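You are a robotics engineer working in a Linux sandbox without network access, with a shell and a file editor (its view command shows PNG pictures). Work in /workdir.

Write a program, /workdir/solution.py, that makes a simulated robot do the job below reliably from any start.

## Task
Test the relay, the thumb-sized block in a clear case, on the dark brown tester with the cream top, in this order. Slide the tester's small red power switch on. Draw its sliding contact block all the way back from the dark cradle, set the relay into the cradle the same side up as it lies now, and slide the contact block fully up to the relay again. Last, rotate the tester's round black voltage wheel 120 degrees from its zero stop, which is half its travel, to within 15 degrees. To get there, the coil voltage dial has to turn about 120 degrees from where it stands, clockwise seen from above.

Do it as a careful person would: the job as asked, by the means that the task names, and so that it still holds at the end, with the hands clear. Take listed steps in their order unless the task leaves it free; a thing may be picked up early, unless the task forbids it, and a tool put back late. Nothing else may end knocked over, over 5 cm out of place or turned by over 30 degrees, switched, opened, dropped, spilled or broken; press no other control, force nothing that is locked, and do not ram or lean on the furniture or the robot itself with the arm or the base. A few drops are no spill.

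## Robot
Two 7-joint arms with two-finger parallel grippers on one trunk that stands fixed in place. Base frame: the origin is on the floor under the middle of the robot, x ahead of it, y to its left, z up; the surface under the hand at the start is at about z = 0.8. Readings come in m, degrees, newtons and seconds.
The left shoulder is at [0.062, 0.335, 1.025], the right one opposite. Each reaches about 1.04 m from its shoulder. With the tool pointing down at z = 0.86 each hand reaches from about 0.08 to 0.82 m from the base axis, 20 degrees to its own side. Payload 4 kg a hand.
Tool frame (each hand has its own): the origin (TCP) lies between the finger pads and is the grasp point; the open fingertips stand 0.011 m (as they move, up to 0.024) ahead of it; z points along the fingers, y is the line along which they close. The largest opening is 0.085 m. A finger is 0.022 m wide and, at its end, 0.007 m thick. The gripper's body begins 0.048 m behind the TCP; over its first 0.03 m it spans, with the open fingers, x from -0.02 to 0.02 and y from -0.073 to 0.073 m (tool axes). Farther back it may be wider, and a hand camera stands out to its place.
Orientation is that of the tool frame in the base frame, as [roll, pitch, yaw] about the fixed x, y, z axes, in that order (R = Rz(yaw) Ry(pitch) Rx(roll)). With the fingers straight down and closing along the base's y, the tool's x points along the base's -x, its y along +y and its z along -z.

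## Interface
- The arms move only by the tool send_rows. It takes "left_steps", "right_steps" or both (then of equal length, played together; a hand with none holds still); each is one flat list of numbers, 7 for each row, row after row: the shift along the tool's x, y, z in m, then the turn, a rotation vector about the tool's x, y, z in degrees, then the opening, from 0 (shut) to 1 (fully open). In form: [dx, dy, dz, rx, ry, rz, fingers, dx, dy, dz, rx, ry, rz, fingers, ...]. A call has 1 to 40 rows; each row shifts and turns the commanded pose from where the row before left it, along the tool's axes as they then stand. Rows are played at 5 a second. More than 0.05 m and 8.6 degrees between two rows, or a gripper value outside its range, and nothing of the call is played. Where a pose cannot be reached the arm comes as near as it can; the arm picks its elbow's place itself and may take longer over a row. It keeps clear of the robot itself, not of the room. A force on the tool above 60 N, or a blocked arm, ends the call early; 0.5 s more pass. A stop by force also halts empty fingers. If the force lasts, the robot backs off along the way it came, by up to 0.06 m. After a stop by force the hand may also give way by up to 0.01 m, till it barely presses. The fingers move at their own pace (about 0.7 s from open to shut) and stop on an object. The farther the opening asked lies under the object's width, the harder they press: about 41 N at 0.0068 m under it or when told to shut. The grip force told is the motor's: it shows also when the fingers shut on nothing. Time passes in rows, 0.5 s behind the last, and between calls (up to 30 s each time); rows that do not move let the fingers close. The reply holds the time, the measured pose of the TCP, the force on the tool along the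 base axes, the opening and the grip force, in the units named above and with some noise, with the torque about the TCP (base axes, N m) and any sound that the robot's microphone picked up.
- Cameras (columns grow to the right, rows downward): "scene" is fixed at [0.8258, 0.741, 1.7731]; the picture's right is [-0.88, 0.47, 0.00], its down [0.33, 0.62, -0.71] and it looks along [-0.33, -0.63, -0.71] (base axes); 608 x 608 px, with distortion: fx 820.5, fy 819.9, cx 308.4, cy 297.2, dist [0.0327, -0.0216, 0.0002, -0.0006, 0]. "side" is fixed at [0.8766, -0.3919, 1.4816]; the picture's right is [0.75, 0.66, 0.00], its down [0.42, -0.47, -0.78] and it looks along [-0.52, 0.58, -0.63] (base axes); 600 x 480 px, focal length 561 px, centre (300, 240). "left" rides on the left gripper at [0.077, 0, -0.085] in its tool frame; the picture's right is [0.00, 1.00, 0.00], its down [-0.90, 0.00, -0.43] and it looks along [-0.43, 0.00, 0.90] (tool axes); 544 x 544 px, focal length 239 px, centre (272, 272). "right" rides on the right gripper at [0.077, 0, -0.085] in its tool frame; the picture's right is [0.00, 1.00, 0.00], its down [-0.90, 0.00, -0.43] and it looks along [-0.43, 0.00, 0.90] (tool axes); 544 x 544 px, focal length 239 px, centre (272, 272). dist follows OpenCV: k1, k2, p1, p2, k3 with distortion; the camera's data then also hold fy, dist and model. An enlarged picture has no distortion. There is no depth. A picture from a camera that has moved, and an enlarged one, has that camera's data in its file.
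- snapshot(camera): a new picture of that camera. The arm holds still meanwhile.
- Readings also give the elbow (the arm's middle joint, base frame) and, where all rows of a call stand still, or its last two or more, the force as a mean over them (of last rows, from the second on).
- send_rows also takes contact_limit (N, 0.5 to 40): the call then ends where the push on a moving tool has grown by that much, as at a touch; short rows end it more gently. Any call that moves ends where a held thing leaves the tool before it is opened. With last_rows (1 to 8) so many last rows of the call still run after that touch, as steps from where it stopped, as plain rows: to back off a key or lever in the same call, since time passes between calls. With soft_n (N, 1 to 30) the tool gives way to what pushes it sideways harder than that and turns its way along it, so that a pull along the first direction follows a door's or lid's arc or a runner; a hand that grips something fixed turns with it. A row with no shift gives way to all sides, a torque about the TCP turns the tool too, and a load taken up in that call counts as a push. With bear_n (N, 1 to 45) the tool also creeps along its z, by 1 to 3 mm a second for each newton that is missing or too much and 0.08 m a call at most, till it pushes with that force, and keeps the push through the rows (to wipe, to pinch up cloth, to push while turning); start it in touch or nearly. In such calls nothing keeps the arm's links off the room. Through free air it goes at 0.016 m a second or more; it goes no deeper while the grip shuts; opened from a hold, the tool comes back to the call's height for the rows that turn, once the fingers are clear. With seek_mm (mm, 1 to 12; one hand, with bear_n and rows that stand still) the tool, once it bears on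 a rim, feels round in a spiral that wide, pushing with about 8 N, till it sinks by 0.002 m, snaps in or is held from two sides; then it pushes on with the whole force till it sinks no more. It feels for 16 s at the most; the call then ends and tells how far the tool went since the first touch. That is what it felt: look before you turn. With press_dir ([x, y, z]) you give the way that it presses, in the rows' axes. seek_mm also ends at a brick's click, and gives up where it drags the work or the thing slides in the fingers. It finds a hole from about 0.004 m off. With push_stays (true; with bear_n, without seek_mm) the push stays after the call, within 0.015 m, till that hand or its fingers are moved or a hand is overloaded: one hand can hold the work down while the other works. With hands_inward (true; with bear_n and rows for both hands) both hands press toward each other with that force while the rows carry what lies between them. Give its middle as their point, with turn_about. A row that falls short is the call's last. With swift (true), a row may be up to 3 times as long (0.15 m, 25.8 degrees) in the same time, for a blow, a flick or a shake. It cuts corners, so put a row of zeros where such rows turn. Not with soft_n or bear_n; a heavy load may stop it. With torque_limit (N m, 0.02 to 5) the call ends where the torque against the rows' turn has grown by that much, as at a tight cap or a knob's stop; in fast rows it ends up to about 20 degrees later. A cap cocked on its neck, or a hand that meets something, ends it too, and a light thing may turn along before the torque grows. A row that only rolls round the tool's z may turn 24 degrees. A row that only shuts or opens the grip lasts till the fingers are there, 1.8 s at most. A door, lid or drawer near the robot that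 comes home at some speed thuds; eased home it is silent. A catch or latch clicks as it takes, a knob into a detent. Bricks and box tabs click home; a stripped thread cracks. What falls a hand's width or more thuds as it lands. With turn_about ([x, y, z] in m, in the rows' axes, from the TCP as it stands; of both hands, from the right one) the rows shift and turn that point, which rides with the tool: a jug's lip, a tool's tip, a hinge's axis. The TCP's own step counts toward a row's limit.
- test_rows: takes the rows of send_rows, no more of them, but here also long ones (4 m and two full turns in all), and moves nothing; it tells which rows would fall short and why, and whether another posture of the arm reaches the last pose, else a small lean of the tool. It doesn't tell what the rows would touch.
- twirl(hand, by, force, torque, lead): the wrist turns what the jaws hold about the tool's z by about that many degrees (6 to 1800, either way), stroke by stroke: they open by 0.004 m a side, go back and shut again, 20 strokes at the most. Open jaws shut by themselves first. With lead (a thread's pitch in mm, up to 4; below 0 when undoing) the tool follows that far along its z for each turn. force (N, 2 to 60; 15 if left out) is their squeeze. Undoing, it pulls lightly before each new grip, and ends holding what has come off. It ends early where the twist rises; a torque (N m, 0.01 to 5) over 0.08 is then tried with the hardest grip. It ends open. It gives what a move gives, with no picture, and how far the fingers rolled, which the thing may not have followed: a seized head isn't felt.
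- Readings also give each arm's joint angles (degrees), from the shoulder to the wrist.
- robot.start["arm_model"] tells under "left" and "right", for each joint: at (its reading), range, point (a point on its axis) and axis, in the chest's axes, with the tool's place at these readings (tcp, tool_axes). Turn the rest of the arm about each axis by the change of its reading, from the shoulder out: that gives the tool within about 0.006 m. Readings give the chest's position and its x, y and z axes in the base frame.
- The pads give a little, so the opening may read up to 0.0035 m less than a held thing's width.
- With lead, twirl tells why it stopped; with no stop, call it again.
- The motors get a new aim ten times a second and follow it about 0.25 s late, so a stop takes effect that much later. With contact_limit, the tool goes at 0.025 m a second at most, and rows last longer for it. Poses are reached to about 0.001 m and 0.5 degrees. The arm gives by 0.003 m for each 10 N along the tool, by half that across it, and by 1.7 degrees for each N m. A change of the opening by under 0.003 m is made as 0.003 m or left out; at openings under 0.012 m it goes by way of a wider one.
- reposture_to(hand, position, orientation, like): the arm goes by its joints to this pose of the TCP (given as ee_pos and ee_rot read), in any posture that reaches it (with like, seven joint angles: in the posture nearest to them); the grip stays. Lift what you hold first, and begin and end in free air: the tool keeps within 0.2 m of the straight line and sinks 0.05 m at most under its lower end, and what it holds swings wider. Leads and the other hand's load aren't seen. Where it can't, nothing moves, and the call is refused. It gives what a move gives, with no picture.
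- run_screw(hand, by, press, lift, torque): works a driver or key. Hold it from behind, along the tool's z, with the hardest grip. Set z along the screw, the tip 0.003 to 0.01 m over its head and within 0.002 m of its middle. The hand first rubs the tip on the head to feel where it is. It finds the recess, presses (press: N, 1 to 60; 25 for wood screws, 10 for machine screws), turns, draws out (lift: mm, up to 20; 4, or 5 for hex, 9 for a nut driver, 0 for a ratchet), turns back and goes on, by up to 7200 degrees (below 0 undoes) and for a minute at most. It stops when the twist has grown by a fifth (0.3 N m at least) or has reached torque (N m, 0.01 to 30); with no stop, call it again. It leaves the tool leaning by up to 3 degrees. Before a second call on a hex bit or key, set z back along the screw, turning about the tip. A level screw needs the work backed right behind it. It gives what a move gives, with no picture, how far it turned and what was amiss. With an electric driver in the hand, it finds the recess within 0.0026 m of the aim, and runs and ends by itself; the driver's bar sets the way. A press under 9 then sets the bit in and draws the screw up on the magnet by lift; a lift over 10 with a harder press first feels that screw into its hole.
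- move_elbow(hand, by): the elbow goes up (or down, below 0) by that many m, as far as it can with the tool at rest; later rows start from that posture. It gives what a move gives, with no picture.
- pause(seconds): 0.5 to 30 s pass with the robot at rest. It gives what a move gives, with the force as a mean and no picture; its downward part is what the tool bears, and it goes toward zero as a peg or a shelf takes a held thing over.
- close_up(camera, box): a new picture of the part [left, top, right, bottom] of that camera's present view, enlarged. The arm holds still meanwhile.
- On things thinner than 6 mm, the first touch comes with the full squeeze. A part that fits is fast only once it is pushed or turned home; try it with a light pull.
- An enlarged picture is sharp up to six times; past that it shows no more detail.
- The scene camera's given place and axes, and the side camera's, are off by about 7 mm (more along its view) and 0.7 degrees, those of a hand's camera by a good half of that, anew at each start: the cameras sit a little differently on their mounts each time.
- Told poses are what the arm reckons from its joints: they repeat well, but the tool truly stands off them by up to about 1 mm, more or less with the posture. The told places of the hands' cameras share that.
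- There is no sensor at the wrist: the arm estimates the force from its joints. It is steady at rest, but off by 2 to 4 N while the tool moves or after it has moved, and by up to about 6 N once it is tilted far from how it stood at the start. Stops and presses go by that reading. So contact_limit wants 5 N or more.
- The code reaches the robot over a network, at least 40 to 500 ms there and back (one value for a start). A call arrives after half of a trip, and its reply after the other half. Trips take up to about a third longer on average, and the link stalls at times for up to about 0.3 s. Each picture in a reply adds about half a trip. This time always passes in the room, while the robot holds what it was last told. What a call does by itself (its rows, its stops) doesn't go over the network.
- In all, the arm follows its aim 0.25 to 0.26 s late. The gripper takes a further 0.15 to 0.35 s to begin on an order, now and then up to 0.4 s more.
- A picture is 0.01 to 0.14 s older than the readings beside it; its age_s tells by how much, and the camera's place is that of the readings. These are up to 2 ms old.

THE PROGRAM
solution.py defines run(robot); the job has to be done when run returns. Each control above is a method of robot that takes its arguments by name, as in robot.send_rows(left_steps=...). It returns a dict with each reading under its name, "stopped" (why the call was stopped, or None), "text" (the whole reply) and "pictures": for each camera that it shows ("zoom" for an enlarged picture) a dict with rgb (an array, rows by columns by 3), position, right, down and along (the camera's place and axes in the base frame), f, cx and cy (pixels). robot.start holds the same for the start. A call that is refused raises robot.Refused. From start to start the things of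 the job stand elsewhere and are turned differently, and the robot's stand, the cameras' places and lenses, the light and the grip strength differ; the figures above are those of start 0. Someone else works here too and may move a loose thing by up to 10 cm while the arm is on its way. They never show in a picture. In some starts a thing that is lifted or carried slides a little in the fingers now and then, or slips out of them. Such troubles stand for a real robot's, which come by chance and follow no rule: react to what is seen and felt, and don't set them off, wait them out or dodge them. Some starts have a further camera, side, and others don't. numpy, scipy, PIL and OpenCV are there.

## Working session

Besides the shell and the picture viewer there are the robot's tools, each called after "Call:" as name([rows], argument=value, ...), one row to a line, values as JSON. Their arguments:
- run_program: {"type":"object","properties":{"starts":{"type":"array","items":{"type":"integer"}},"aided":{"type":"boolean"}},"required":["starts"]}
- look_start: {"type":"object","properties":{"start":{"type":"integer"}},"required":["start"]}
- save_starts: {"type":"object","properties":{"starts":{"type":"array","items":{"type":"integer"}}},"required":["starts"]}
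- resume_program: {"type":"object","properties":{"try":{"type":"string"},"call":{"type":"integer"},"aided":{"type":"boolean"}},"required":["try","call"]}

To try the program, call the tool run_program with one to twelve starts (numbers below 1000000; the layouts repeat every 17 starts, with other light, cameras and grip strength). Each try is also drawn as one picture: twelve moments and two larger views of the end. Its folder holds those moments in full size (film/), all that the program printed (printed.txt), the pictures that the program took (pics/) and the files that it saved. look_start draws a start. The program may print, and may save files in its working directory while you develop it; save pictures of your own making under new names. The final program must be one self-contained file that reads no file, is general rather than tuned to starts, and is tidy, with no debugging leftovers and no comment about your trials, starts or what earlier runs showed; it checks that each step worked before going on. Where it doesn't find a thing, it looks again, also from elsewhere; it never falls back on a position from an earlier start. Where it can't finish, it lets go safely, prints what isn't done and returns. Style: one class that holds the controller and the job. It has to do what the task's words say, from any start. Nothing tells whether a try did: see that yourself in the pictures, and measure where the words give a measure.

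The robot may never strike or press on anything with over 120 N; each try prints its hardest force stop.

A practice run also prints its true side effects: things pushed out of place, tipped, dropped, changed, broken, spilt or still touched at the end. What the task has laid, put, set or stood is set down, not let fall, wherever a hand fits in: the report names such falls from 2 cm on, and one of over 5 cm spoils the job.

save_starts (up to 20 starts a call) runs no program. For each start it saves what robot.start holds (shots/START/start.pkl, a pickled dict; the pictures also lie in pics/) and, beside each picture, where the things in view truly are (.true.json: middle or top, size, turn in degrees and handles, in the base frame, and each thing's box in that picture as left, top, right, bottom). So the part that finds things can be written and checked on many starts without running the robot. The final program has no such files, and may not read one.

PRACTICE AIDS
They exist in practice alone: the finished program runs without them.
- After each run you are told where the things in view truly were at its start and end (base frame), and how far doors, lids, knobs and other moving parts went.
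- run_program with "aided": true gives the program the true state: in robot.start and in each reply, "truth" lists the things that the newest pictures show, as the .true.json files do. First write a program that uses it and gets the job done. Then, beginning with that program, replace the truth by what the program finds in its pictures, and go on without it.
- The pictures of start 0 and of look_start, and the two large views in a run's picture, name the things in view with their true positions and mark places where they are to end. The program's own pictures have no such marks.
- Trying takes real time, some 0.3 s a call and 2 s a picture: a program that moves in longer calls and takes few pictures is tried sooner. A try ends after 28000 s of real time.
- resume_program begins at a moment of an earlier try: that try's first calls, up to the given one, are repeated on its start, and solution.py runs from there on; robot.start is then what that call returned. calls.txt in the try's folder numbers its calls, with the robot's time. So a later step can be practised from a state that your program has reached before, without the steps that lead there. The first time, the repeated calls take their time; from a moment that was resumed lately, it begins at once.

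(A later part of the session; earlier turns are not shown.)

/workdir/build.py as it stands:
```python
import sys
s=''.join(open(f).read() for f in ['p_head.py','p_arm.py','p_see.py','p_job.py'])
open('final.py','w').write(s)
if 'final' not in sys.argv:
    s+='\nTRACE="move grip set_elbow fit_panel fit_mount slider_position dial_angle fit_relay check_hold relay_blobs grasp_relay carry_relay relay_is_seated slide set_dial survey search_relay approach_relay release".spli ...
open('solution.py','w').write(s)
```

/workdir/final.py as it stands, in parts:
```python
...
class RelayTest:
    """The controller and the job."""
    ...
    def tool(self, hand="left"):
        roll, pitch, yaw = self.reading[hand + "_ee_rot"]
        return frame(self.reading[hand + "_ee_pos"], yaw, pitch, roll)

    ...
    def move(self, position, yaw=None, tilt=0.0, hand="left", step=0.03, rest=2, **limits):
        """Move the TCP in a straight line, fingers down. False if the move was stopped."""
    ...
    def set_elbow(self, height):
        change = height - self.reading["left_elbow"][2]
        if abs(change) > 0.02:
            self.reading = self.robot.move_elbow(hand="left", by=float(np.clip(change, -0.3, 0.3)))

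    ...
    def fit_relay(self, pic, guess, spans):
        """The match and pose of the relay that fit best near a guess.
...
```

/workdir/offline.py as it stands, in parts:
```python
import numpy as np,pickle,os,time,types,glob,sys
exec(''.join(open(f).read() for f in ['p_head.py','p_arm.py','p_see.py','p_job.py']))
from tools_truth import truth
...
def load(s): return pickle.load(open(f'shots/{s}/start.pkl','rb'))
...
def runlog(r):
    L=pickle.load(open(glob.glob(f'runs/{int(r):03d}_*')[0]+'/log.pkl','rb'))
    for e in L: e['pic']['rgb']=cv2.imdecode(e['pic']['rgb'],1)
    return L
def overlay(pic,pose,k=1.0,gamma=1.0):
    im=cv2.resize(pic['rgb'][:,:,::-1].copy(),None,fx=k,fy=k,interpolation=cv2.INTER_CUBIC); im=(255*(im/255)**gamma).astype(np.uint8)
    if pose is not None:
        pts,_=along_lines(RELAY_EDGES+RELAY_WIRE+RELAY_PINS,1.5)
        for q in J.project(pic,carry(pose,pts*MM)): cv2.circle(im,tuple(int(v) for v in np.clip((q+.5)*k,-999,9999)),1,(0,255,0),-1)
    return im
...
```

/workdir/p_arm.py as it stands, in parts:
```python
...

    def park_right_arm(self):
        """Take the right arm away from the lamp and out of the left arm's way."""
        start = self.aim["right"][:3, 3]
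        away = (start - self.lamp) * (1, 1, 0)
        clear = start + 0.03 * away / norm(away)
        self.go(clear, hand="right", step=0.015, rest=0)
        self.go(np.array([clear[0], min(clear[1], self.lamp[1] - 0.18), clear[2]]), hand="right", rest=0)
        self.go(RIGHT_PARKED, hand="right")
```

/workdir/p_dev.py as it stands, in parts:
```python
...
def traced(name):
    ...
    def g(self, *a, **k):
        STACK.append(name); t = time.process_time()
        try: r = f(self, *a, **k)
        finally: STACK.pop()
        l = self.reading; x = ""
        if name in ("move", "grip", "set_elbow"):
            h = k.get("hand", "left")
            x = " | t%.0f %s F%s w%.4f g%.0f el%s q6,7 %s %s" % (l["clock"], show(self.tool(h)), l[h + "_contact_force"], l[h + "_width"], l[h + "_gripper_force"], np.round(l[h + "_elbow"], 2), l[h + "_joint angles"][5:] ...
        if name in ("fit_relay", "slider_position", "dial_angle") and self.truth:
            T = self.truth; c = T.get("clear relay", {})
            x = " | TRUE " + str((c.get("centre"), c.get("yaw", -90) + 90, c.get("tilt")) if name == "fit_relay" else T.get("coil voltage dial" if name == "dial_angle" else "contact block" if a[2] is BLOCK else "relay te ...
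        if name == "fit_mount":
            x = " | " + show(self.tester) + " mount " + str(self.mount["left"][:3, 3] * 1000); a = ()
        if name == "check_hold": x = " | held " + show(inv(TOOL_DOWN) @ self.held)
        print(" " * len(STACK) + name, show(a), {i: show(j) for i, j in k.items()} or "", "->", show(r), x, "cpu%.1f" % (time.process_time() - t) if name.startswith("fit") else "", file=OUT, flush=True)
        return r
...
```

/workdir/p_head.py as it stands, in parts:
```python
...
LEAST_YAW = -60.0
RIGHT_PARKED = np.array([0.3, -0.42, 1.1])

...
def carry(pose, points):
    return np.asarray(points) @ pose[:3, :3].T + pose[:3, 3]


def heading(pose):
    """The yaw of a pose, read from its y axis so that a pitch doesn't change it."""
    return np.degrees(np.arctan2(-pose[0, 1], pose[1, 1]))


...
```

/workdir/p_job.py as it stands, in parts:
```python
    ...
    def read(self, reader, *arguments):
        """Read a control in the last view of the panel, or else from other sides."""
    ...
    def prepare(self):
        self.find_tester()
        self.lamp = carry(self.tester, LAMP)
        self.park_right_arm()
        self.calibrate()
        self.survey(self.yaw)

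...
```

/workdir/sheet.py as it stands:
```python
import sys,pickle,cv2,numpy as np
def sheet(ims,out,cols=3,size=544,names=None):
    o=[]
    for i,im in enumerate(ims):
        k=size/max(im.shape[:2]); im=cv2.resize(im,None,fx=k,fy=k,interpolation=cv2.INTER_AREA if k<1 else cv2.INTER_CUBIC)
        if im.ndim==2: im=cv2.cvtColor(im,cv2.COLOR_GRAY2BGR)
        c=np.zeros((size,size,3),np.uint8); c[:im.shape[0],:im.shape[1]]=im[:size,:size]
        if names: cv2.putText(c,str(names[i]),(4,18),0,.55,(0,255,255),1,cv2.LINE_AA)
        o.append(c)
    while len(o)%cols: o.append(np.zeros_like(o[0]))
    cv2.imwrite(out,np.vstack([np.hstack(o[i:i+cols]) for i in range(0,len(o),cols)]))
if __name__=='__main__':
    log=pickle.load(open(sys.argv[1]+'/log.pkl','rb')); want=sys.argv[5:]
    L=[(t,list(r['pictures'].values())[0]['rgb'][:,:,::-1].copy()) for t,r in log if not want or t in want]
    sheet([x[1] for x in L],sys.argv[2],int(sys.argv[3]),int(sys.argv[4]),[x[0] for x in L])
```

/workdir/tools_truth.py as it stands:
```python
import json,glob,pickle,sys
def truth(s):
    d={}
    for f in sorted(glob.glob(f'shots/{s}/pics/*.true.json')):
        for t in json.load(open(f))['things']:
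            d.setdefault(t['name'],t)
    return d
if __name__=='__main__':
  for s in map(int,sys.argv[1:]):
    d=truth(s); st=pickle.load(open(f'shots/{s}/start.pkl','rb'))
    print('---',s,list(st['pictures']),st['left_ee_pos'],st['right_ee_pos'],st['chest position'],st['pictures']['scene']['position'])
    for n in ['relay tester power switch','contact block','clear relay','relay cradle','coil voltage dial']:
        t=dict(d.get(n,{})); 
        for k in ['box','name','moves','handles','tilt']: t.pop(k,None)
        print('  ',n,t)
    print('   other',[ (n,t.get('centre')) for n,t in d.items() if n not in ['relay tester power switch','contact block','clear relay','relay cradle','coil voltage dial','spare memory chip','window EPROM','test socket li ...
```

```bash
cd /workdir; ls -d runs/*; tail -14 runs/007_start9/trace.txt | cut -c1-260; tail -12 runs/007_start9/calls.txt | cut -c1-300; echo; grep -A40 search_relay runs/007_start2/trace.txt | cut -c1-220
```

```text
runs/002_start1
runs/004_start1
runs/005_start2
runs/006_start1
runs/007_start0
runs/007_start10
runs/007_start13
runs/007_start2
runs/007_start3
runs/007_start9
 set_elbow (1.15)  -> None  | t57 [401.3 178.7 859.5 y101.4 p-0.1] F[0.6, 0.0, -0.8] w0.0850 g0 el[0.42 0.49 1.16] q6,7 [90.4, -15.0]  
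 move ([0.3738 0.1284 0.8596], 101.3)  -> True  | t58 [373.7 128.7 859.8 y101.4 p0.0] F[0.4, 1.4, 0.2] w0.0850 g0 el[0.44 0.44 1.17] q6,7 [88.4, -22.9]  
 move ([0.3466 0.078  0.8596], 101.3)  -> True  | t60 [347.0 78.1 860.0 y101.4 p0.0] F[0.3, 1.5, -0.8] w0.0850 g0 el[0.45 0.38 1.18] q6,7 [86.2, -29.3]  
 set_elbow (1.15)  -> None  | t61 [346.9 78.2 859.9 y101.4 p0.0] F[1.1, 1.2, 1.1] w0.0850 g0 el[0.46 0.37 1.15] q6,7 [92.9, -32.1]  
 grip (0.085)  -> 0.085  | t64 [333.0 53.3 860.0 y101.3 p-0.2] F[-0.2, 1.9, 0.4] w0.0850 g0 el[0.43 0.35 1.23] q6,7 [76.9, -28.0]  
release ()  -> None  
set_elbow (1.15)  -> None  | t64 [333.1 53.3 860.1 y101.3 p-0.2] F[-0.1, 1.7, 0.3] w0.0850 g0 el[0.43 0.35 1.23] q6,7 [76.9, -28.0]  
move ([0.3557 0.0952 0.86  ], 101.3)  -> True  | t66 [355.5 95.1 859.6 y101.3 p-0.2] F[0.6, 1.0, 0.6] w0.0850 g0 el[0.42 0.4  1.23] q6,7 [77.4, -22.9]  
set_elbow (1.15)  -> None  | t67 [355.6 94.7 859.7 y101.3 p-0.2] F[0.6, 1.0, 0.4] w0.0850 g0 el[0.45 0.4  1.16] q6,7 [89.7, -28.7]  
move ([0.3784 0.1371 0.8598], 101.3)  -> True  | t68 [378.6 137.4 859.5 y101.3 p-0.2] F[0.1, 0.9, -0.7] w0.0850 g0 el[0.44 0.45 1.15] q6,7 [91.4, -22.8]  
move ([0.4011 0.179  0.8596], 101.3)  -> True  | t70 [401.1 178.7 859.7 y101.3 p-0.2] F[-0.7, 1.3, -0.4] w0.0850 g0 el[0.43 0.49 1.14] q6,7 [93.4, -16.1]  
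move ([0.4011 0.1789 0.9126]) {'step': '0.015', 'rest': '0'} -> True  | t71 [401.5 179.3 912.7 y101.3 p-0.2] F[0.5, 0.5, -0.9] w0.0850 g0 el[0.42 0.49 1.18] q6,7 [96.8, -13.8]  
set_elbow (1.4)  -> None  | t74 [401.9 178.7 912.3 y101.3 p0.2] F[0.7, 0.8, -0.2] w0.0850 g0 el[0.25 0.39 1.39] q6,7 [56.3, 24.6]  
move ([0.4012 0.179  0.9876]) {'step': '0.015', 'rest': '0'} -> True  | t75 [401.5 178.4 987.1 y101.3 p0.1] F[1.7, 1.0, -1.6] w0.0850 g0 el[0.21 0.4  1.41] q6,7 [67.8, 31.5]  
38 59.6 s send_rows
39 60.7 s move_elbow
40 62.2 s send_rows
41 63.6 s send_rows
42 64.5 s move_elbow
43 65.8 s send_rows
44 67.1 s move_elbow
45 68.5 s send_rows
46 69.8 s send_rows
47 71.2 s send_rows
48 73.8 s move_elbow
49 75.3 s send_rows

 search_relay ()  -> [434.9 -176.3 800.0 y-105.0 p-0.0]  
 move ([0.4502 0.1281 0.9529], 75) {'rest': '0'} -> True  | t55 [449.6 127.4 953.1 y75.0 p0.2] F[0.5, 0.0, 0.2] w0.0851 g0 el[0.23 0.29 1.41] q6,7 [62.0, 69.8]  
 move ([0.4502 0.1281 0.86  ], None) {'rest': '0'} -> True  | t56 [449.7 127.9 859.9 y75.0 p0.1] F[0.3, 0.0, -0.3] w0.0851 g0 el[0.27 0.27 1.38] q6,7 [47.2, 68.0]  
 move ([0.4477 0.0779 0.86  ], 75)  -> True  | t58 [447.4 78.0 859.4 y75.1 p-0.1] F[0.5, -0.4, -0.3] w0.0851 g0 el[0.28 0.24 1.37] q6,7 [48.6, 62.4]  
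 set_elbow (1.15)  -> None  | t61 [447.4 78.0 859.4 y75.1 p-0.2] F[0.2, -0.2, 1.0] w0.0851 g0 el[0.45 0.39 1.16] q6,7 [90.6, 14.0]  
 move ([0.4453 0.0277 0.86  ], 75)  -> True  | t62 [445.4 27.6 859.5 y75.1 p-0.0] F[-0.1, -1.2, 0.6] w0.0851 g0 el[0.46 0.34 1.16] q6,7 [91.2, 12.7]  
 move ([ 0.4429 -0.0224  0.86  ], 75)  -> True  | t64 [443.5 -22.2 859.8 y75.1 p-0.0] F[0.0, -0.6, -1.2] w0.0851 g0 el[0.46 0.29 1.15] q6,7 [91.7, 12.5]  
 move ([ 0.4406 -0.0726  0.86  ], 75)  -> True  | t65 [440.0 -72.2 859.8 y75.1 p-0.0] F[0.4, -0.8, 0.5] w0.0851 g0 el[0.45 0.24 1.15] q6,7 [92.5, 13.2]  
 move ([ 0.4382 -0.1228  0.86  ], 75)  -> True  | t67 [438.4 -123.2 860.2 y75.1 p-0.0] F[-0.9, 0.6, -1.7] w0.0851 g0 el[0.44 0.19 1.14] q6,7 [93.5, 15.2]  
 move ([ 0.4358 -0.1729  0.86  ], 75)  -> True  | t68 [435.6 -172.9 860.2 y75.0 p-0.0] F[0.1, 0.5, -0.7] w0.0851 g0 el[0.42 0.14 1.14] q6,7 [94.7, 18.6]  
 fit_relay (pic11, [434.9 -176.3 800.0 y-105.0 p0.0], (12, 12, 0, 180, 0))  -> (0.27614596, [443.9 -165.7 800.0 y-102.8 p-0.0])  | TRUE ([0.419, -0.161, 0.81], 256.0, 0) cpu0.2
 relay_blobs (pic12, [ 0.4358 -0.1729  0.8   ], 0.2)  -> ([ 0.4218 -0.1549  0.8   ], [ 0.5858 -0.2089  0.8   ], [ 0.5358 -0.2549  0.8   ])  
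 fit_relay (pic13, [421.8 -154.9 800.0 y-0.0 p-0.0], (12, 12, 0, 180, 0))  -> (0.58993506, [419.1 -160.9 800.0 y-103.8 p-0.0])  | TRUE ([0.419, -0.161, 0.81], 256.0, 0) cpu0.2
 move ([ 0.42   -0.1575  0.86  ], 76.25)  -> True  | t70 [420.0 -156.9 860.1 y76.1 p-0.0] F[0.1, -0.4, -0.6] w0.0851 g0 el[0.42 0.16 1.14] q6,7 [93.5, 13.5]  
 fit_relay (pic14, [419.1 -160.9 800.0 y-103.8 p0.0], (12, 12, 0, 180, 0))  -> (0.5263989, [419.0 -160.7 800.0 y-103.8 p-0.0])  | TRUE ([0.419, -0.161, 0.81], 256.0, 0) cpu0.3
approach_relay ()  -> None  
 move ([ 0.4198 -0.1573  0.8536], 76.25) {'rest': '4'} -> True  | t72 [420.2 -157.1 853.5 y76.0 p-0.0] F[1.2, -0.4, -0.5] w0.0444 g0 el[0.43 0.16 1.14] q6,7 [92.9, 13.3]  
 move ([ 0.4198 -0.1573  0.8296]) {'step': '0.004', 'contact_limit': '8'} -> True  | t75 [419.9 -157.5 829.2 y76.0 p-0.0] F[0.6, -0.6, -0.8] w0.0444 g0 el[0.43 0.16 1.13] q6,7 [91.3, 12.4]  
 grip (0.0184)  -> 0.0262  | t77 [419.9 -157.6 829.4 y76.0 p-0.0] F[0.5, -0.6, -0.9] w0.0262 g35 el[0.43 0.16 1.13] q6,7 [91.3, 12.4]  
grasp_relay ()  -> True  
 move ([ 0.4199 -0.1576  0.8494], 76.12)  -> True  | t78 [420.0 -157.7 849.8 y76.0 p-0.0] F[0.0, -0.9, -0.8] w0.0262 g34 el[0.43 0.16 1.14] q6,7 [92.6, 13.2]  
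 move ([ 0.4199 -0.1576  0.8494], 76.09)  -> True  | t79 [420.0 -157.6 849.7 y76.0 p-0.0] F[0.0, -0.8, -0.8] w0.0262 g35 el[0.43 0.16 1.14] q6,7 [92.6, 13.2]  
 move ([ 0.4262 -0.0998  0.8495], 76.06)  -> True  | t80 [425.8 -99.8 849.7 y76.0 p-0.0] F[-0.2, 0.0, -1.4] w0.0262 g34 el[0.45 0.21 1.14] q6,7 [91.8, 10.5]  
 move ([ 0.4324 -0.0421  0.8495], 76.06)  -> True  | t82 [432.2 -41.9 849.1 y76.0 p-0.0] F[0.0, -0.7, -0.9] w0.0262 g35 el[0.46 0.27 1.15] q6,7 [90.9, 9.5]  
 move ([0.4386 0.0157 0.8494], 76.06)  -> True  | t83 [438.3 15.6 849.7 y76.0 p-0.0] F[0.0, -1.7, 0.2] w0.0262 g34 el[0.46 0.33 1.15] q6,7 [90.3, 10.1]  
 move ([0.4448 0.0735 0.8494], 76.06)  -> True  | t85 [444.8 73.4 849.7 y76.1 p-0.0] F[0.1, -1.3, -0.3] w0.0262 g34 el[0.46 0.39 1.15] q6,7 [90.0, 12.1]  
 move ([0.4511 0.1313 0.8494], 76.06)  -> True  | t86 [450.3 131.8 849.8 y76.1 p-0.0] F[0.0, -0.2, -1.5] w0.0262 g34 el[0.44 0.45 1.15] q6,7 [90.4, 15.4]  
 set_elbow (1.4)  -> None  | t90 [450.4 131.3 849.8 y76.0 p0.1] F[1.0, 0.6, -0.7] w0.0262 g34 el[0.29 0.29 1.38] q6,7 [46.1, 60.4]  
 move ([0.4508 0.1314 0.8495], 179.5)  -> True  | t93 [450.4 130.9 849.3 y179.5 p-0.1] F[1.3, 0.0, -0.5] w0.0262 g35 el[0.25 0.23 1.38] q6,7 [44.2, -23.4]  
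  fit_relay (pic15, [453.7 130.7 819.9 y-0.3 p-0.1], (9, 1.3, 6.5, 0, 20))  -> (0.5138238, [453.3 130.7 815.7 y-0.3 p1.9])  | TRUE ([0.455, 0.131, 0.826], -1.0, 4) cpu0.1
 check_hold ()  -> True  | held [-2.9 0.1 -33.6 y-179.8 p2.0] 
 move ([0.4507 0.1313 0.8823]) {'step': '0.015', 'rest': '0'} -> True  | t95 [450.4 131.3 882.6 y179.4 p-0.1] F[0.3, -1.1, -1.1] w0.0262 g35 el[0.24 0.24 1.4 ] q6,7 [49.6, -23.7]  
 move ([0.5858 0.1273 0.8823], 179.5) {'rest': '3'} -> True  | t97 [585.7 127.5 882.6 y179.5 p-0.1] F[0.7, -0.4, -1.1] w0.0262 g35 el[0.32 0.22 1.34] q6,7 [62.8, -17.8]  
  fit_relay (pic16, [588.6 127.3 849.0 y-0.3 p1.9], (9, 1.3, 6.5, 0, 20))  -> (0.51134384, [588.5 127.3 848.4 y-0.3 p1.9])  | TRUE ([0.59, 0.128, 0.86], -1.0, 4) cpu0.1
 check_hold ()  -> True  | held [-2.8 0.1 -34.2 y-179.8 p2.0] 
carry_relay ()  -> True  
move ([0.5859 0.1273 0.8819]) {'step': '0.01'} -> True  | t98 [585.6 127.5 882.4 y179.5 p-0.1] F[0.7, -0.4, -1.1] w0.0262 g35 el[0.32 0.22 1.34] q6,7 [62.8, -17.9]  
move ([0.5859 0.1273 0.8719]) {'step': '0.0015', 'contact_limit': '6'} -> True  | t101 [586.2 127.2 875.3 y179.5 p-0.3] F[0.2, -0.2, 3.1] w0.0262 g35 el[0.32 0.22 1.33] q6,7 [61.4, -17.9]  
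 grip (0.0364)  -> 0.0364  | t103 [586.2 127.2 875.4 y179.5 p-0.3] F[1.3, -0.7, -1.2] w0.0364 g0 el[0.32 0.22 1.33] q6,7 [61.4, -17.9]  
release ()  -> None  
 move ([0.5862 0.1272 0.913 ]) {'step': '0.015', 'rest': '0'} -> True  | t104 [585.7 128.2 910.1 y179.5 p0.3] F[-0.5, -0.6, 0.8] w0.0364 g0 el[0.32 0.23 1.34] q6,7 [67.3, -17.9]  
```

View /workdir/runs/007_start9/film.png

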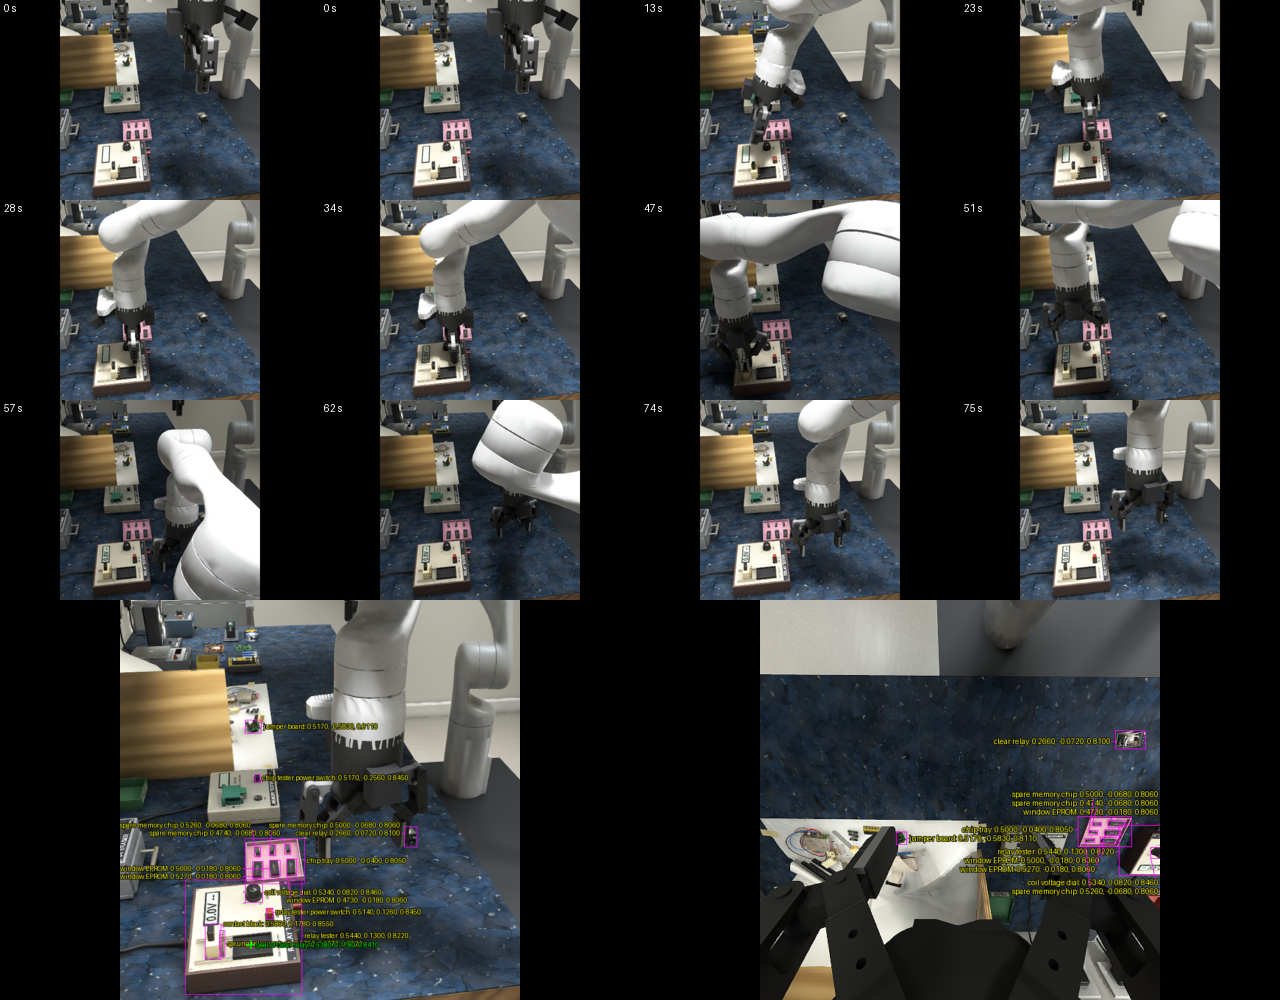

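```bash
cd /workdir && python3 build.py final && cat > e4.py <<'EOF'

def run(robot):
    J=RelayTest.__new__(RelayTest); J.robot=robot; J.reading=robot.start; J.aim={h:J.tool(h) for h in('left','right')}; J.opening={'left':.085,'right':.085}
    def say(t):
        l=J.reading; print(t,l['left_ee_pos'],l['left_ee_rot'],l['left_joint angles'],l['left_elbow'],l['left_contact_force'],[x for x in l['text'].split('\n') if not x.startswith(('left_','right_','chest','clock'))])
    say('start'); print(robot.start['right_joint angles'],robot.start['right_elbow'])
    R=J.tool()[:3,:3]; d=R.T@np.array([-.014,-.025,0])
    print(robot.test_rows(left_steps=[*map(float,d),0,0,0,1]*5)['text'])
    for p in [(.319,.028,.86),(.292,-.022,.86),(.266,-.072,.86),(.266,-.12,.86),(.3,-.15,.86)]:
        try: J.move(np.array(p))
        except J.Failed as e: print(e)
        say(p)
        J.set_elbow(1.15); say('  elbow')
EOF
cat final.py e4.py > solution.py
```

```text
(no output)
```

Call:
resume_program(try="007_start9", call=39)

```text
start 9: the program ran to its end; ended at 70 s after 11 calls; force stops 0; side effects: none; picture: runs/008_start9/film.png
truly, at the start (base frame, m): relay tester power switch middle [0.514, 0.138, 0.845], slid to 0.0 (shut 0.0, open 0.012); contact block middle [0.567, 0.178, 0.855], slid to 0.0195 (shut 0.0, open 0.02); clear relay middle [0.266, -0.072, 0.81], turned 11.0 degrees; relay cradle top [0.538, 0.178, 0.841], turned -90.0 degrees; coil voltage dial middle [0.534, 0.082, 0.846], turned to 0.0 degrees (shut 0.0, open 240.0); test socket lid middle [0.563, -0.194, 0.853], turned to -0.0 degrees (shut 0.0, open 105.0); chip tester test key middle [0.518, -0.188, 0.84], slid to -0.0 (shut 0.0, open 0.002); chip tester power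 switch middle [0.517, -0.256, 0.845], slid to 0.0 (shut 0.0, open 0.012); chip tester middle [0.545, -0.23, 0.828], turned -90.0 degrees; spare memory chip middle [0.526, -0.068, 0.806], turned -82.0 degrees; spare memory chip middle [0.5, -0.068, 0.806], turned -98.0 degrees; spare memory chip middle [0.474, -0.068, 0.806], turned -90.0 degrees; chip tray middle [0.5, -0.04, 0.805], turned -90.0 degrees; window EPROM middle [0.527, -0.018, 0.806], turned -94.0 degrees; window EPROM middle [0.5, -0.018, 0.806], turned -89.0 degrees; window EPROM middle [0.473, -0.018, 0.806], turned -94.0 degrees
truly, at the end (base frame, m): relay tester power switch middle [0.514, 0.126, 0.845], slid to 0.012 (shut 0.0, open 0.012); contact block middle [0.586, 0.178, 0.855], slid to -0.0 (shut 0.0, open 0.02); clear relay middle [0.266, -0.072, 0.81], turned 11.0 degrees; relay cradle top [0.538, 0.178, 0.841], turned -90.0 degrees; coil voltage dial middle [0.534, 0.082, 0.846], turned to 0.0 degrees (shut 0.0, open 240.0); window EPROM middle [0.473, -0.018, 0.806], turned -94.0 degrees; window EPROM middle [0.5, -0.018, 0.806], turned -89.0 degrees; spare memory chip middle [0.474, -0.068, 0.806], turned -90.0 degrees; chip tray middle [0.5, -0.04, 0.805], turned -90.0 degrees; spare memory chip middle [0.5, -0.068, 0.806], turned -98.0 degrees; window EPROM middle [0.527, -0.018, 0.806], turned -94.0 degrees; spare memory chip middle [0.526, -0.068, 0.806], turned -82.0 degrees; relay tester middle [0.544, 0.13, 0.822], turned -90.0 degrees; sprung relay contacts middle [0.575, 0.177, 0.852], slid to -0.0 (shut 0.0, open 0.004); chip tester test key middle [0.518, -0.188, 0.84], slid to -0.0 (shut 0.0, open 0.002); test socket lid middle [0.563, -0.194, 0.853], turned to -0.0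 degrees (shut 0.0, open 105.0)
truly, parts that move: relay tester power switch slides from 0 (shut) to 12 (open) mm: 0 at the start, 0 to 12 on the way, 12 at the end; contact block slides from 0 (shut) to 20 (open) mm: 19.5 at the start, -0 to 19.5 on the way, -0 at the end; coil voltage dial turns from 0 (shut) to 240 (open) degrees: 0 at the start, 0 to 0 on the way, 0 at the end; test socket lid turns from 0 (shut) to 105 (open) degrees: -0 at the start, -0 to -0 on the way, -0 at the end; chip tester test key slides from 0 (shut) to 2 (open) mm: -0 at the start, -0 to -0 on the way, -0 at the end; chip tester power switch slides from 0 (shut) to 12 (open) mm: 0 at the start, 0 to 0 on the way, 0 at the end; UV eraser power switch slides from 0 (shut) to 12 (open) mm: 0 at the start, 0 to 0 on the way, 0 at the end; sprung relay contacts slides from 0 (shut) to 4 (open) mm: -0 at the start, -0 to -0 on the way, -0 at the end
 ]
(0.292, -0.022, 0.86) [0.3341, 0.0523, 0.8602] [179.9, -0.2, -78.7] [175.4, -61.5, 91.1, 114.5, 64.1, 77.4, -28.1] [0.427, 0.3478, 1.2311] [-0.3, 1.1, 0.2] ['left hand out of reach, approached as far as the arm can: row 1 (row 1: joint 1 at its end (1 is at the shoulder); short by 0.028 m and 0.0 degrees)', "left joints allow a turn about the tool's z of: [200.0, -150.0]"]
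  elbow [0.334, 0.0524, 0.8602] [179.9, -0.2, -78.7] [175.4, -61.5, 91.1, 114.6, 64.1, 77.4, -28.1] [0.4261, 0.348, 1.2311] [-0.3, 1.1, 0.1] ['left hand out of reach, approached as far as the arm can: row 1']
the left hand doesn't reach [ 0.266 -0.072  0.86 ]
(0.266, -0.072, 0.86) [0.3336, 0.0513, 0.8612] [-179.6, -0.4, -78.2] [175.6, -61.1, 91.2, 114.8, 64.3, 77.2, -29.1] [0.425, 0.3461, 1.2339] [-0.1, 2.0, 0.1] ['left hand out of reach, approached as far as the arm can: row 1 (row 1: joint 1 at its end (1 is at the shoulder); short by 0.028 m and 0.0 degrees)', "left joints allow a turn about the tool's z of: [200.0, -150.0]"]
  elbow [0.3336, 0.0513, 0.8611] [-179.6, -0.4, -78.2] [175.6, -61.1, 91.2, 114.8, 64.3, 77.2, -29.1] [0.425, 0.3461, 1.2339] [-0.1, 2.2, 0.1] ['left hand out of reach, approached as far as the arm can: row 1']
the left hand doesn't reach [ 0.266 -0.12   0.86 ]
(0.266, -0.12, 0.86) [0.3346, 0.0502, 0.8611] [-179.8, -0.9, -78.2] [175.2, -61.3, 91.0, 114.9, 64.4, 76.9, -28.9] [0.4261, 0.3491, 1.2329] [-0.4, 1.3, -0.1] ['left hand out of reach, approached as far as the arm can: row 1 (row 1: joint 1 at its end (1 is at the shoulder); short by 0.026 m and 0.0 degrees)', "left joints allow a turn about the tool's z of: [200.0, -150.0]"]
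  elbow [0.3346, 0.0502, 0.8612] [-179.8, -0.9, -78.2] [175.2, -61.2, 91.0, 114.9, 64.5, 76.9, -28.9] [0.4261, 0.3491, 1.2329] [-0.4, 1.4, -0.1] ['left hand out of reach, approached as far as the arm can: row 1']
the left hand doesn't reach [ 0.3  -0.15  0.86]
(0.3, -0.15, 0.86) [0.3356, 0.049, 0.861] [-179.8, -0.9, -78.2] [175.4, -61.3, 91.1, 114.6, 64.5, 76.9, -28.8] [0.4258, 0.348, 1.232] [-0.7, 0.5, -0.8] ['left hand out of reach, approached as far as the arm can: row 1 (row 1: joint 1 at its end (1 is at the shoulder); short by 0.028 m and 0.0 degrees)', "left joints allow a turn about the tool's z of: [200.0, -150.0]"]
  elbow [0.3356, 0.049, 0.8611] [-179.8, -0.9, -78.2] [175.4, -61.3, 91.1, 114.6, 64.5, 76.9, -28.8] [0.4259, 0.348, 1.2329] [-0.7, 0.6, -0.8] ['left hand out of reach, approached as far as the arm can: row 1']
```

```bash
cd /workdir && cat > t5.py <<'EOF'
from offline import *
for s in starts:
    st=load(s)
    print(s,'L',st['left_joint angles'],np.round(st['left_elbow'],2),'R',st['right_joint angles'])
EOF
python3 t5.py; head -c 1500 runs/008_start9/printed.txt
```

```text
0 L [23.3, -1.6, -3.9, 81.5, -0.1, 100.1, 152.8] [0.05 0.34 1.45] R [12.3, 7.5, -25.9, 87.0, 3.3, 86.2, 141.8]
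1 L [-12.9, 5.3, -30.7, 80.4, 2.6, 95.0, 162.6] [0.09 0.34 1.44] R [-15.5, 49.9, -91.4, 68.4, 52.3, 104.7, 121.4]
2 L [-5.5, 11.9, -33.8, 79.9, 6.6, 90.1, 152.3] [0.14 0.34 1.44] R [-15.6, 27.0, -52.5, 68.6, 21.1, 93.9, 147.7]
3 L [-4.5, 8.7, -27.6, 78.0, 4.0, 94.3, 157.4] [0.12 0.34 1.44] R [30.2, 7.7, -6.5, 74.7, 0.9, 97.6, 143.5]
4 L [127.9, -28.3, 78.1, 89.2, 27.9, 96.2, 132.0] [0.19 0.48 1.4 ] R [-5.3, 29.5, -43.6, 69.6, 19.8, 88.2, 145.1]
5 L [-14.5, 3.4, -29.2, 82.1, 1.7, 94.7, 165.4] [0.08 0.34 1.45] R [0.7, 37.5, -40.0, 55.1, 23.1, 94.0, 147.3]
6 L [0.9, 10.6, -24.8, 78.5, 4.4, 91.9, 154.9] [0.14 0.34 1.44] R [-2.1, 26.4, -36.5, 62.2, 15.4, 95.8, 150.3]
7 L [-5.7, 6.7, -25.5, 76.4, 2.9, 97.6, 160.8] [0.1  0.34 1.44] R [-3.0, 38.9, -43.4, 53.9, 25.9, 95.1, 149.2]
8 L [25.5, 1.6, -4.5, 77.9, 0.1, 100.5, 149.9] [0.07 0.33 1.44] R [53.4, 32.8, 61.6, 70.2, 151.5, -92.4, 2.6]
9 L [127.0, -25.3, 80.4, 87.5, 25.3, 96.2, 135.4] [0.17 0.46 1.41] R [-0.1, 28.9, -37.6, 63.8, 17.1, 92.5, 146.9]
10 L [-36.6, 17.1, -74.8, 74.5, 16.8, 100.3, 145.6] [0.15 0.41 1.43] R [12.7, 34.0, -29.2, 57.9, 15.8, 91.6, 143.0]
11 L [-27.5, 21.6, -53.7, 79.3, 17.3, 87.7, 155.1] [0.19 0.41 1.42] R [32.1, 5.9, -1.6, 70.9, 0.2, 103.2, 146.4]
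12 L [-4.7, 12.2, -33.7, 78.2, 6.7, 91.6, 151.8] [0.14 0.34 1.44] R [-10.0, 29.1, -48.0, 71.8, 21.1, 87.9, 145.0]
13 L [18.5, 0.9, -11.2, 81.8, 0.2, 97.4, 150.3] [0.07 0.33 1.45] R [5.3, 40.5, -30.7, 46.6, 19.5, 96.7, 152.8]
14 L [-23.2, 12.0, -51.6, 85.6, 9.4, 86.8, 151.7] [0.13 0.37 1.44] R [24.8, 12.5, -17.6, 87.5, 3.8, 80.7, 137.4]
15 L [-2.2, 5.8, -20.2, 89.6, 2.0, 85.0, 162.0] [0.1  0.34 1.44] R [4.0, 41.7, -32.9, 45.0, 21.4, 97.7, 153.2]
16 L [23.6, -2.4, -2.9, 81.8, -0.1, 100.4, 153.5] [0.05 0.34 1.45] R [1.0, 7.3, -36.5, 94.6, 4.4, 79.4, 141.9]
17 L [-18.4, 10.0, -43.7, 85.8, 7.0, 86.8, 154.7] [0.12 0.36 1.44] R [32.3, 4.2, -0.3, 77.2, 0.0, 98.6, 147.4]
18 L [13.2, 3.7, -20.2, 81.3, 1.3, 95.2, 146.7] [0.09 0.33 1.44] R [-8.9, 30.2, -48.9, 70.5, 22.3, 88.6, 143.6]
19 L [-0.2, 8.9, -22.5, 87.4, 3.5, 84.4, 157.6] [0.12 0.34 1.44] R [9.6, 35.6, -22.6, 41.4, 13.4, 104.8, 155.0]
20 L [30.5, 0.7, 1.0, 80.2, 0.0, 99.2, 150.5] [0.07 0.33 1.45] R [14.4, 21.8, -25.2, 76.1, 9.1, 84.2, 141.2]
21 L [124.4, -25.5, 77.1, 85.0, 25.2, 100.1, 136.0] [0.17 0.47 1.41] R [24.0, 11.8, -17.7, 88.3, 3.6, 80.5, 138.1]
22 L [-7.4, 13.1, -38.2, 76.8, 8.1, 92.8, 150.4] [0.15 0.35 1.44] R [3.2, 35.2, -32.7, 56.9, 18.1, 92.3, 150.1]
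23 L [-5.9, 6.8, -26.0, 79.1, 3.0, 94.8, 160.3] [0.11 0.34 1.44] R [-6.6, 27.6, -43.5, 66.0, 18.6, 93.0, 147.6]
24 L [-21.0, 12.3, -50.1, 84.4, 9.4, 87.7, 151.2] [0.14 0.37 1.44] R [-11.5, 28.5, -50.0, 69.3, 21.4, 91.3, 145.8]
25 L [-27.3, 9.2, -51.0, 87.6, 7.1, 86.6, 156.1] [0.11 0.37 1.44] R [-10.8, 29.9, -50.2, 71.5, 22.4, 88.4, 143.8]
26 L [-5.8, 7.9, -27.7, 80.4, 3.6, 92.6, 158.5] [0.11 0.34 1.44] R [11.3, 33.2, -29.6, 59.3, 15.7, 91.0, 143.6]
27 L [-28.6, 13.8, -40.9, 83.7, 9.0, 85.8, 167.8] [0.14 0.38 1.43] R [6.6, 30.0, -31.3, 58.2, 15.1, 95.4, 147.1]
28 L [20.4, 5.1, -14.3, 80.3, 1.2, 94.9, 145.5] [0.1  0.32 1.44] R [35.6, 6.2, 1.2, 78.9, -0.1, 95.0, 145.6]
29 L [-35.6, 12.7, -64.7, 85.9, 11.5, 88.6, 151.1] [0.13 0.39 1.44] R [53.4, 33.0, 61.3, 69.7, 151.4, -92.5, 2.2]
30 L [-8.5, 15.9, -43.8, 76.8, 10.9, 91.6, 146.2] [0.17 0.35 1.43] R [-4.8, 27.6, -41.5, 64.7, 17.9, 93.6, 147.9]
31 L [-35.4, 17.3, -54.5, 80.0, 14.0, 89.7, 162.0] [0.15 0.41 1.43] R [0.0, 33.6, -37.2, 60.9, 19.5, 90.9, 148.1]
32 L [-17.6, 16.9, -55.3, 76.8, 13.9, 93.2, 144.3] [0.17 0.37 1.43] R [-14.6, 28.9, -52.4, 73.9, 22.5, 87.7, 145.0]
33 L [3.6, 3.5, -10.7, 78.9, 0.7, 97.7, 165.7] [0.08 0.33 1.44] R [25.6, 11.5, -16.2, 83.1, 3.2, 85.8, 138.3]
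1000 L [131.5, -37.5, 81.0, 80.8, 38.1, 102.7, 136.9] [0.23 0.51 1.36] R [23.1, 11.8, -18.6, 88.4, 3.7, 80.4, 138.0]
50001 L [126.8, -24.0, 78.5, 77.8, 24.5, 105.6, 137.7] [0.17 0.46 1.41] R [4.0, 40.6, -33.3, 47.1, 21.1, 96.7, 152.1]
777777 L [-31.1, 14.9, -64.3, 83.4, 13.5, 89.9, 147.7] [0.14 0.39 1.43] R [1.7, 31.3, -38.7, 65.1, 19.0, 89.5, 143.7]
start [0.3471, 0.0783, 0.8599] [179.9, 0.0, -78.6] [172.7, -73.9, 78.5, 115.9, 70.5, 92.9, -32.1] [0.461, 0.3708, 1.1471] [1.1, 1.2, 1.1] []
[-102.9, 28.5, -117.6, 102.2, 25.0, 91.7, 163.0] [0.0021, -0.5172, 1.397]
left hand would fall short: row 2, 3, 4, 5 (row 2: joint 1 at its end (1 is at the shoulder); short by 0.029 m and 0.0 degrees; another posture of the arm reaches the last pose)
the left hand doesn't reach [0.319 0.028 0.86 ]
(0.319, 0.028, 0.86) [0.3332, 0.0534, 0.8604] [-180.0, -0.2, -78.7] [175.3, -61.4, 91.0, 114.8, 64.1, 77.4, -28.3] [0.4259, 0.348, 1.232] [0.1, 1.9, 0.1] ['left hand out of reach, approached as far as the arm can: row 2 (row 2: joint 1 at its end (1 is at the shoulder); short by 0.029 m and 0.0 degrees)', "left joints allow a turn about the tool's z of: [200.0, -150.0]"]
  elbow [0.3332, 0.0536, 0.8601] [179.9, -0.2, -78.7] [175.2, -61.5, 91.0, 114.8, 64.1, 77.4, -28.3] [0.4259, 0.349, 1.2311] [0.0, 1.8, 0.0] ['left hand out of reach, approached as far as the arm can: row 1']
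the left hand doesn't reach [ 0.292 -0.022  0.86 ]
(0.292, -0.022, 0.86) [0.3341, 0.0523, 0.8602] [179.9, -0.2, -78.7] [175.4, -61.5, 91.1, 114.5, 64.1, 77.4, -28.1] [0.427, 0.3478, 1.2311] [-0.3, 1.1, 0.2] ['left hand out of reach, approached as far as the arm can: row 1 (row 1: joint 1 at its end (1 is at the shoulder); short by 0.028 m and 0.0 degrees)', "left joints allow a turn about the tool's z of: [200.0, -150.0]"]
  elbow [0.334, 0.0524, 0.8602] [179.9, -0.2, -78
```

```bash
cd /workdir && python3 - <<'EOF'
s=open('offline.py').read()
s=s.replace("""glob.glob(f'runs/{int(r):03d}_*')[0]+'/log.pkl'""","""(r if str(r).startswith('runs') else glob.glob(f'runs/*_start{r}')and sorted(glob.glob(f'runs/*_start{r}/log.pkl'))[-1][:-8])+'/log.pkl'""")
s=s.replace("def overlay","def allruns(first=6): return [p[:-8] for p in sorted(glob.glob('runs/*/log.pkl')) if int(p[5:8])>=first]\ndef overlay")
open('offline.py','w').write(s)
s=open('p_head.py').read()
s=s.replace("RIGHT_PARKED =","LEFT_READY = np.array([0.4, 0.28, 1.1])\nUSUAL_JOINTS = [0.0, 10.0, -10.0, 85.0, 0.0, 85.0, 110.0]\nRIGHT_PARKED =")
open('p_head.py','w').write(s)
s=open('p_arm.py').read()
s=s.replace('''    def park_right_arm''','''    def untwist_left_arm(self):
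        """Bring the left arm out of a mirrored posture, whose joint limits lie in the way."""
        if np.abs(np.subtract(self.reading["left_joint angles"], USUAL_JOINTS)).max() > 90:
            self.reading = self.robot.reposture_to(hand="left", position=LEFT_READY.tolist(),
                                                   orientation=[180.0, 0.0, -135.0], like=USUAL_JOINTS)
            self.aim["left"] = self.tool()

    def park_right_arm''')
open('p_arm.py','w').write(s)
s=open('p_job.py').read()
s=s.replace('''        self.park_right_arm()
''','''        self.park_right_arm()
        self.untwist_left_arm()
''')
open('p_job.py','w').write(s)
s=open('p_dev.py').read()
s=s.replace('''if name in ("move", "grip", "set_elbow"):''','''if name in ("move", "grip", "set_elbow", "untwist_left_arm"):''').replace('''q6,7 %s %s"''','''q%s %s"''').replace('''l[h + "_joint angles"][5:]''','''np.round(l[h + "_joint angles"]).astype(int)''')
open('p_dev.py','w').write(s)
EOF
sed -i 's/TRACE="move /TRACE="untwist_left_arm move /' build.py; python3 build.py
cat > t7.py <<'EOF'
from offline import *
ims=[];nm=[]
for r in allruns():
    L=runlog(r)
    for i,e in enumerate(L):
        if e['where'][-1:]==['check_hold']:
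            p=e['pic']; g=e['tool']@e['held']; m,P=J.fit_relay(p,g,(9,1.3,6.5,0,20)); c=e['truth']['clear relay']
            mid=carry(P,[0,0,.0105]); cr=e['truth'].get('relay cradle')
            print(r,i,'%.2f'%m,'yaw %.0f'%heading(e['tool']),'vs held',(inv(g)@P)[:3,3]*1000,'vs truth',(mid-c['centre'])*1000,'pitch %.1f'%-np.degrees(np.arcsin(P[2,0])),c['tilt'])
            ims.append(overlay(p,P)); nm.append(f'{r[5:]} {i}')
sheet(ims[-12:],'v/s.png',4,480,nm[-12:])
EOF
python3 t7.py; grep -h "fit_mount" runs/007*/trace.txt
```

```text
runs/006_start1 16 0.50 yaw -180 vs held [-1.966  0.188 -1.487] vs truth [-2.104 -0.36  -2.673] pitch 0.3 0
runs/006_start1 17 0.45 yaw -180 vs held [-0.188 -0.188  0.313] vs truth [-2.66  -0.44  -2.265] pitch 0.5 0
runs/007_start0 12 0.72 yaw 0 vs held [ 0.887  0.    -1.312] vs truth [ 1.01  -0.756 -0.763] pitch -1.0 0
runs/007_start0 13 0.73 yaw 0 vs held [-0.188  0.     0.375] vs truth [ 1.316 -0.056 -0.491] pitch -1.0 0
runs/007_start10 17 0.72 yaw 0 vs held [ 1.091  0.188 -1.136] vs truth [ 1.541  0.759 -1.297] pitch -1.1 0
runs/007_start10 18 0.74 yaw -0 vs held [-0.825  0.     0.688] vs truth [ 0.377  0.722 -1.017] pitch -0.5 0
runs/007_start13 17 0.56 yaw -180 vs held [ 0.541 -0.     0.138] vs truth [-0.142  0.34   0.501] pitch -1.7 0
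runs/007_start13 18 0.51 yaw -180 vs held [-1.116  0.    -0.744] vs truth [-1.534  0.441 -0.066] pitch 0.2 0
runs/007_start2 15 0.51 yaw 180 vs held [-0.366  0.    -4.244] vs truth [-1.322 -0.261  0.153] pitch 1.9 4
runs/007_start2 16 0.51 yaw 180 vs held [-0.062  0.    -0.563] vs truth [-1.103 -0.661 -1.107] pitch 1.9 4
runs/007_start3 13 0.70 yaw 45 vs held [ 0.425  0.    -1.999] vs truth [-0.226 -0.121 -0.047] pitch 0.7 1
runs/007_start3 14 0.73 yaw 45 vs held [ 0.063 -0.    -0.063] vs truth [ 0.57   0.165 -0.125] pitch 0.8 1
fit_mount ()  -> True  | [650.1 80.0 838.4 y-0.1 p-0.0] mount [ 78.6044   0.8697 -88.0905] cpu0.1
fit_mount ()  -> True  | [600.8 130.2 837.5 y0.1 p-0.0] mount [ 81.373   -0.4992 -92.138 ] cpu0.2
fit_mount ()  -> True  | [600.0 80.9 837.9 y0.1 p-0.0] mount [ 75.8561  -2.2948 -82.7528] cpu0.1
fit_mount ()  -> True  | [600.1 79.1 838.0 y-0.3 p-0.0] mount [ 75.2562   0.9366 -82.4436] cpu0.1
fit_mount ()  -> True  | [650.6 127.7 838.5 y45.0 p-0.0] mount [ 78.6125  -0.3169 -87.1495] cpu0.1
fit_mount ()  -> True  | [550.7 130.2 837.6 y-0.4 p-0.0] mount [ 75.7822  -4.1391 -83.0104] cpu0.1
```

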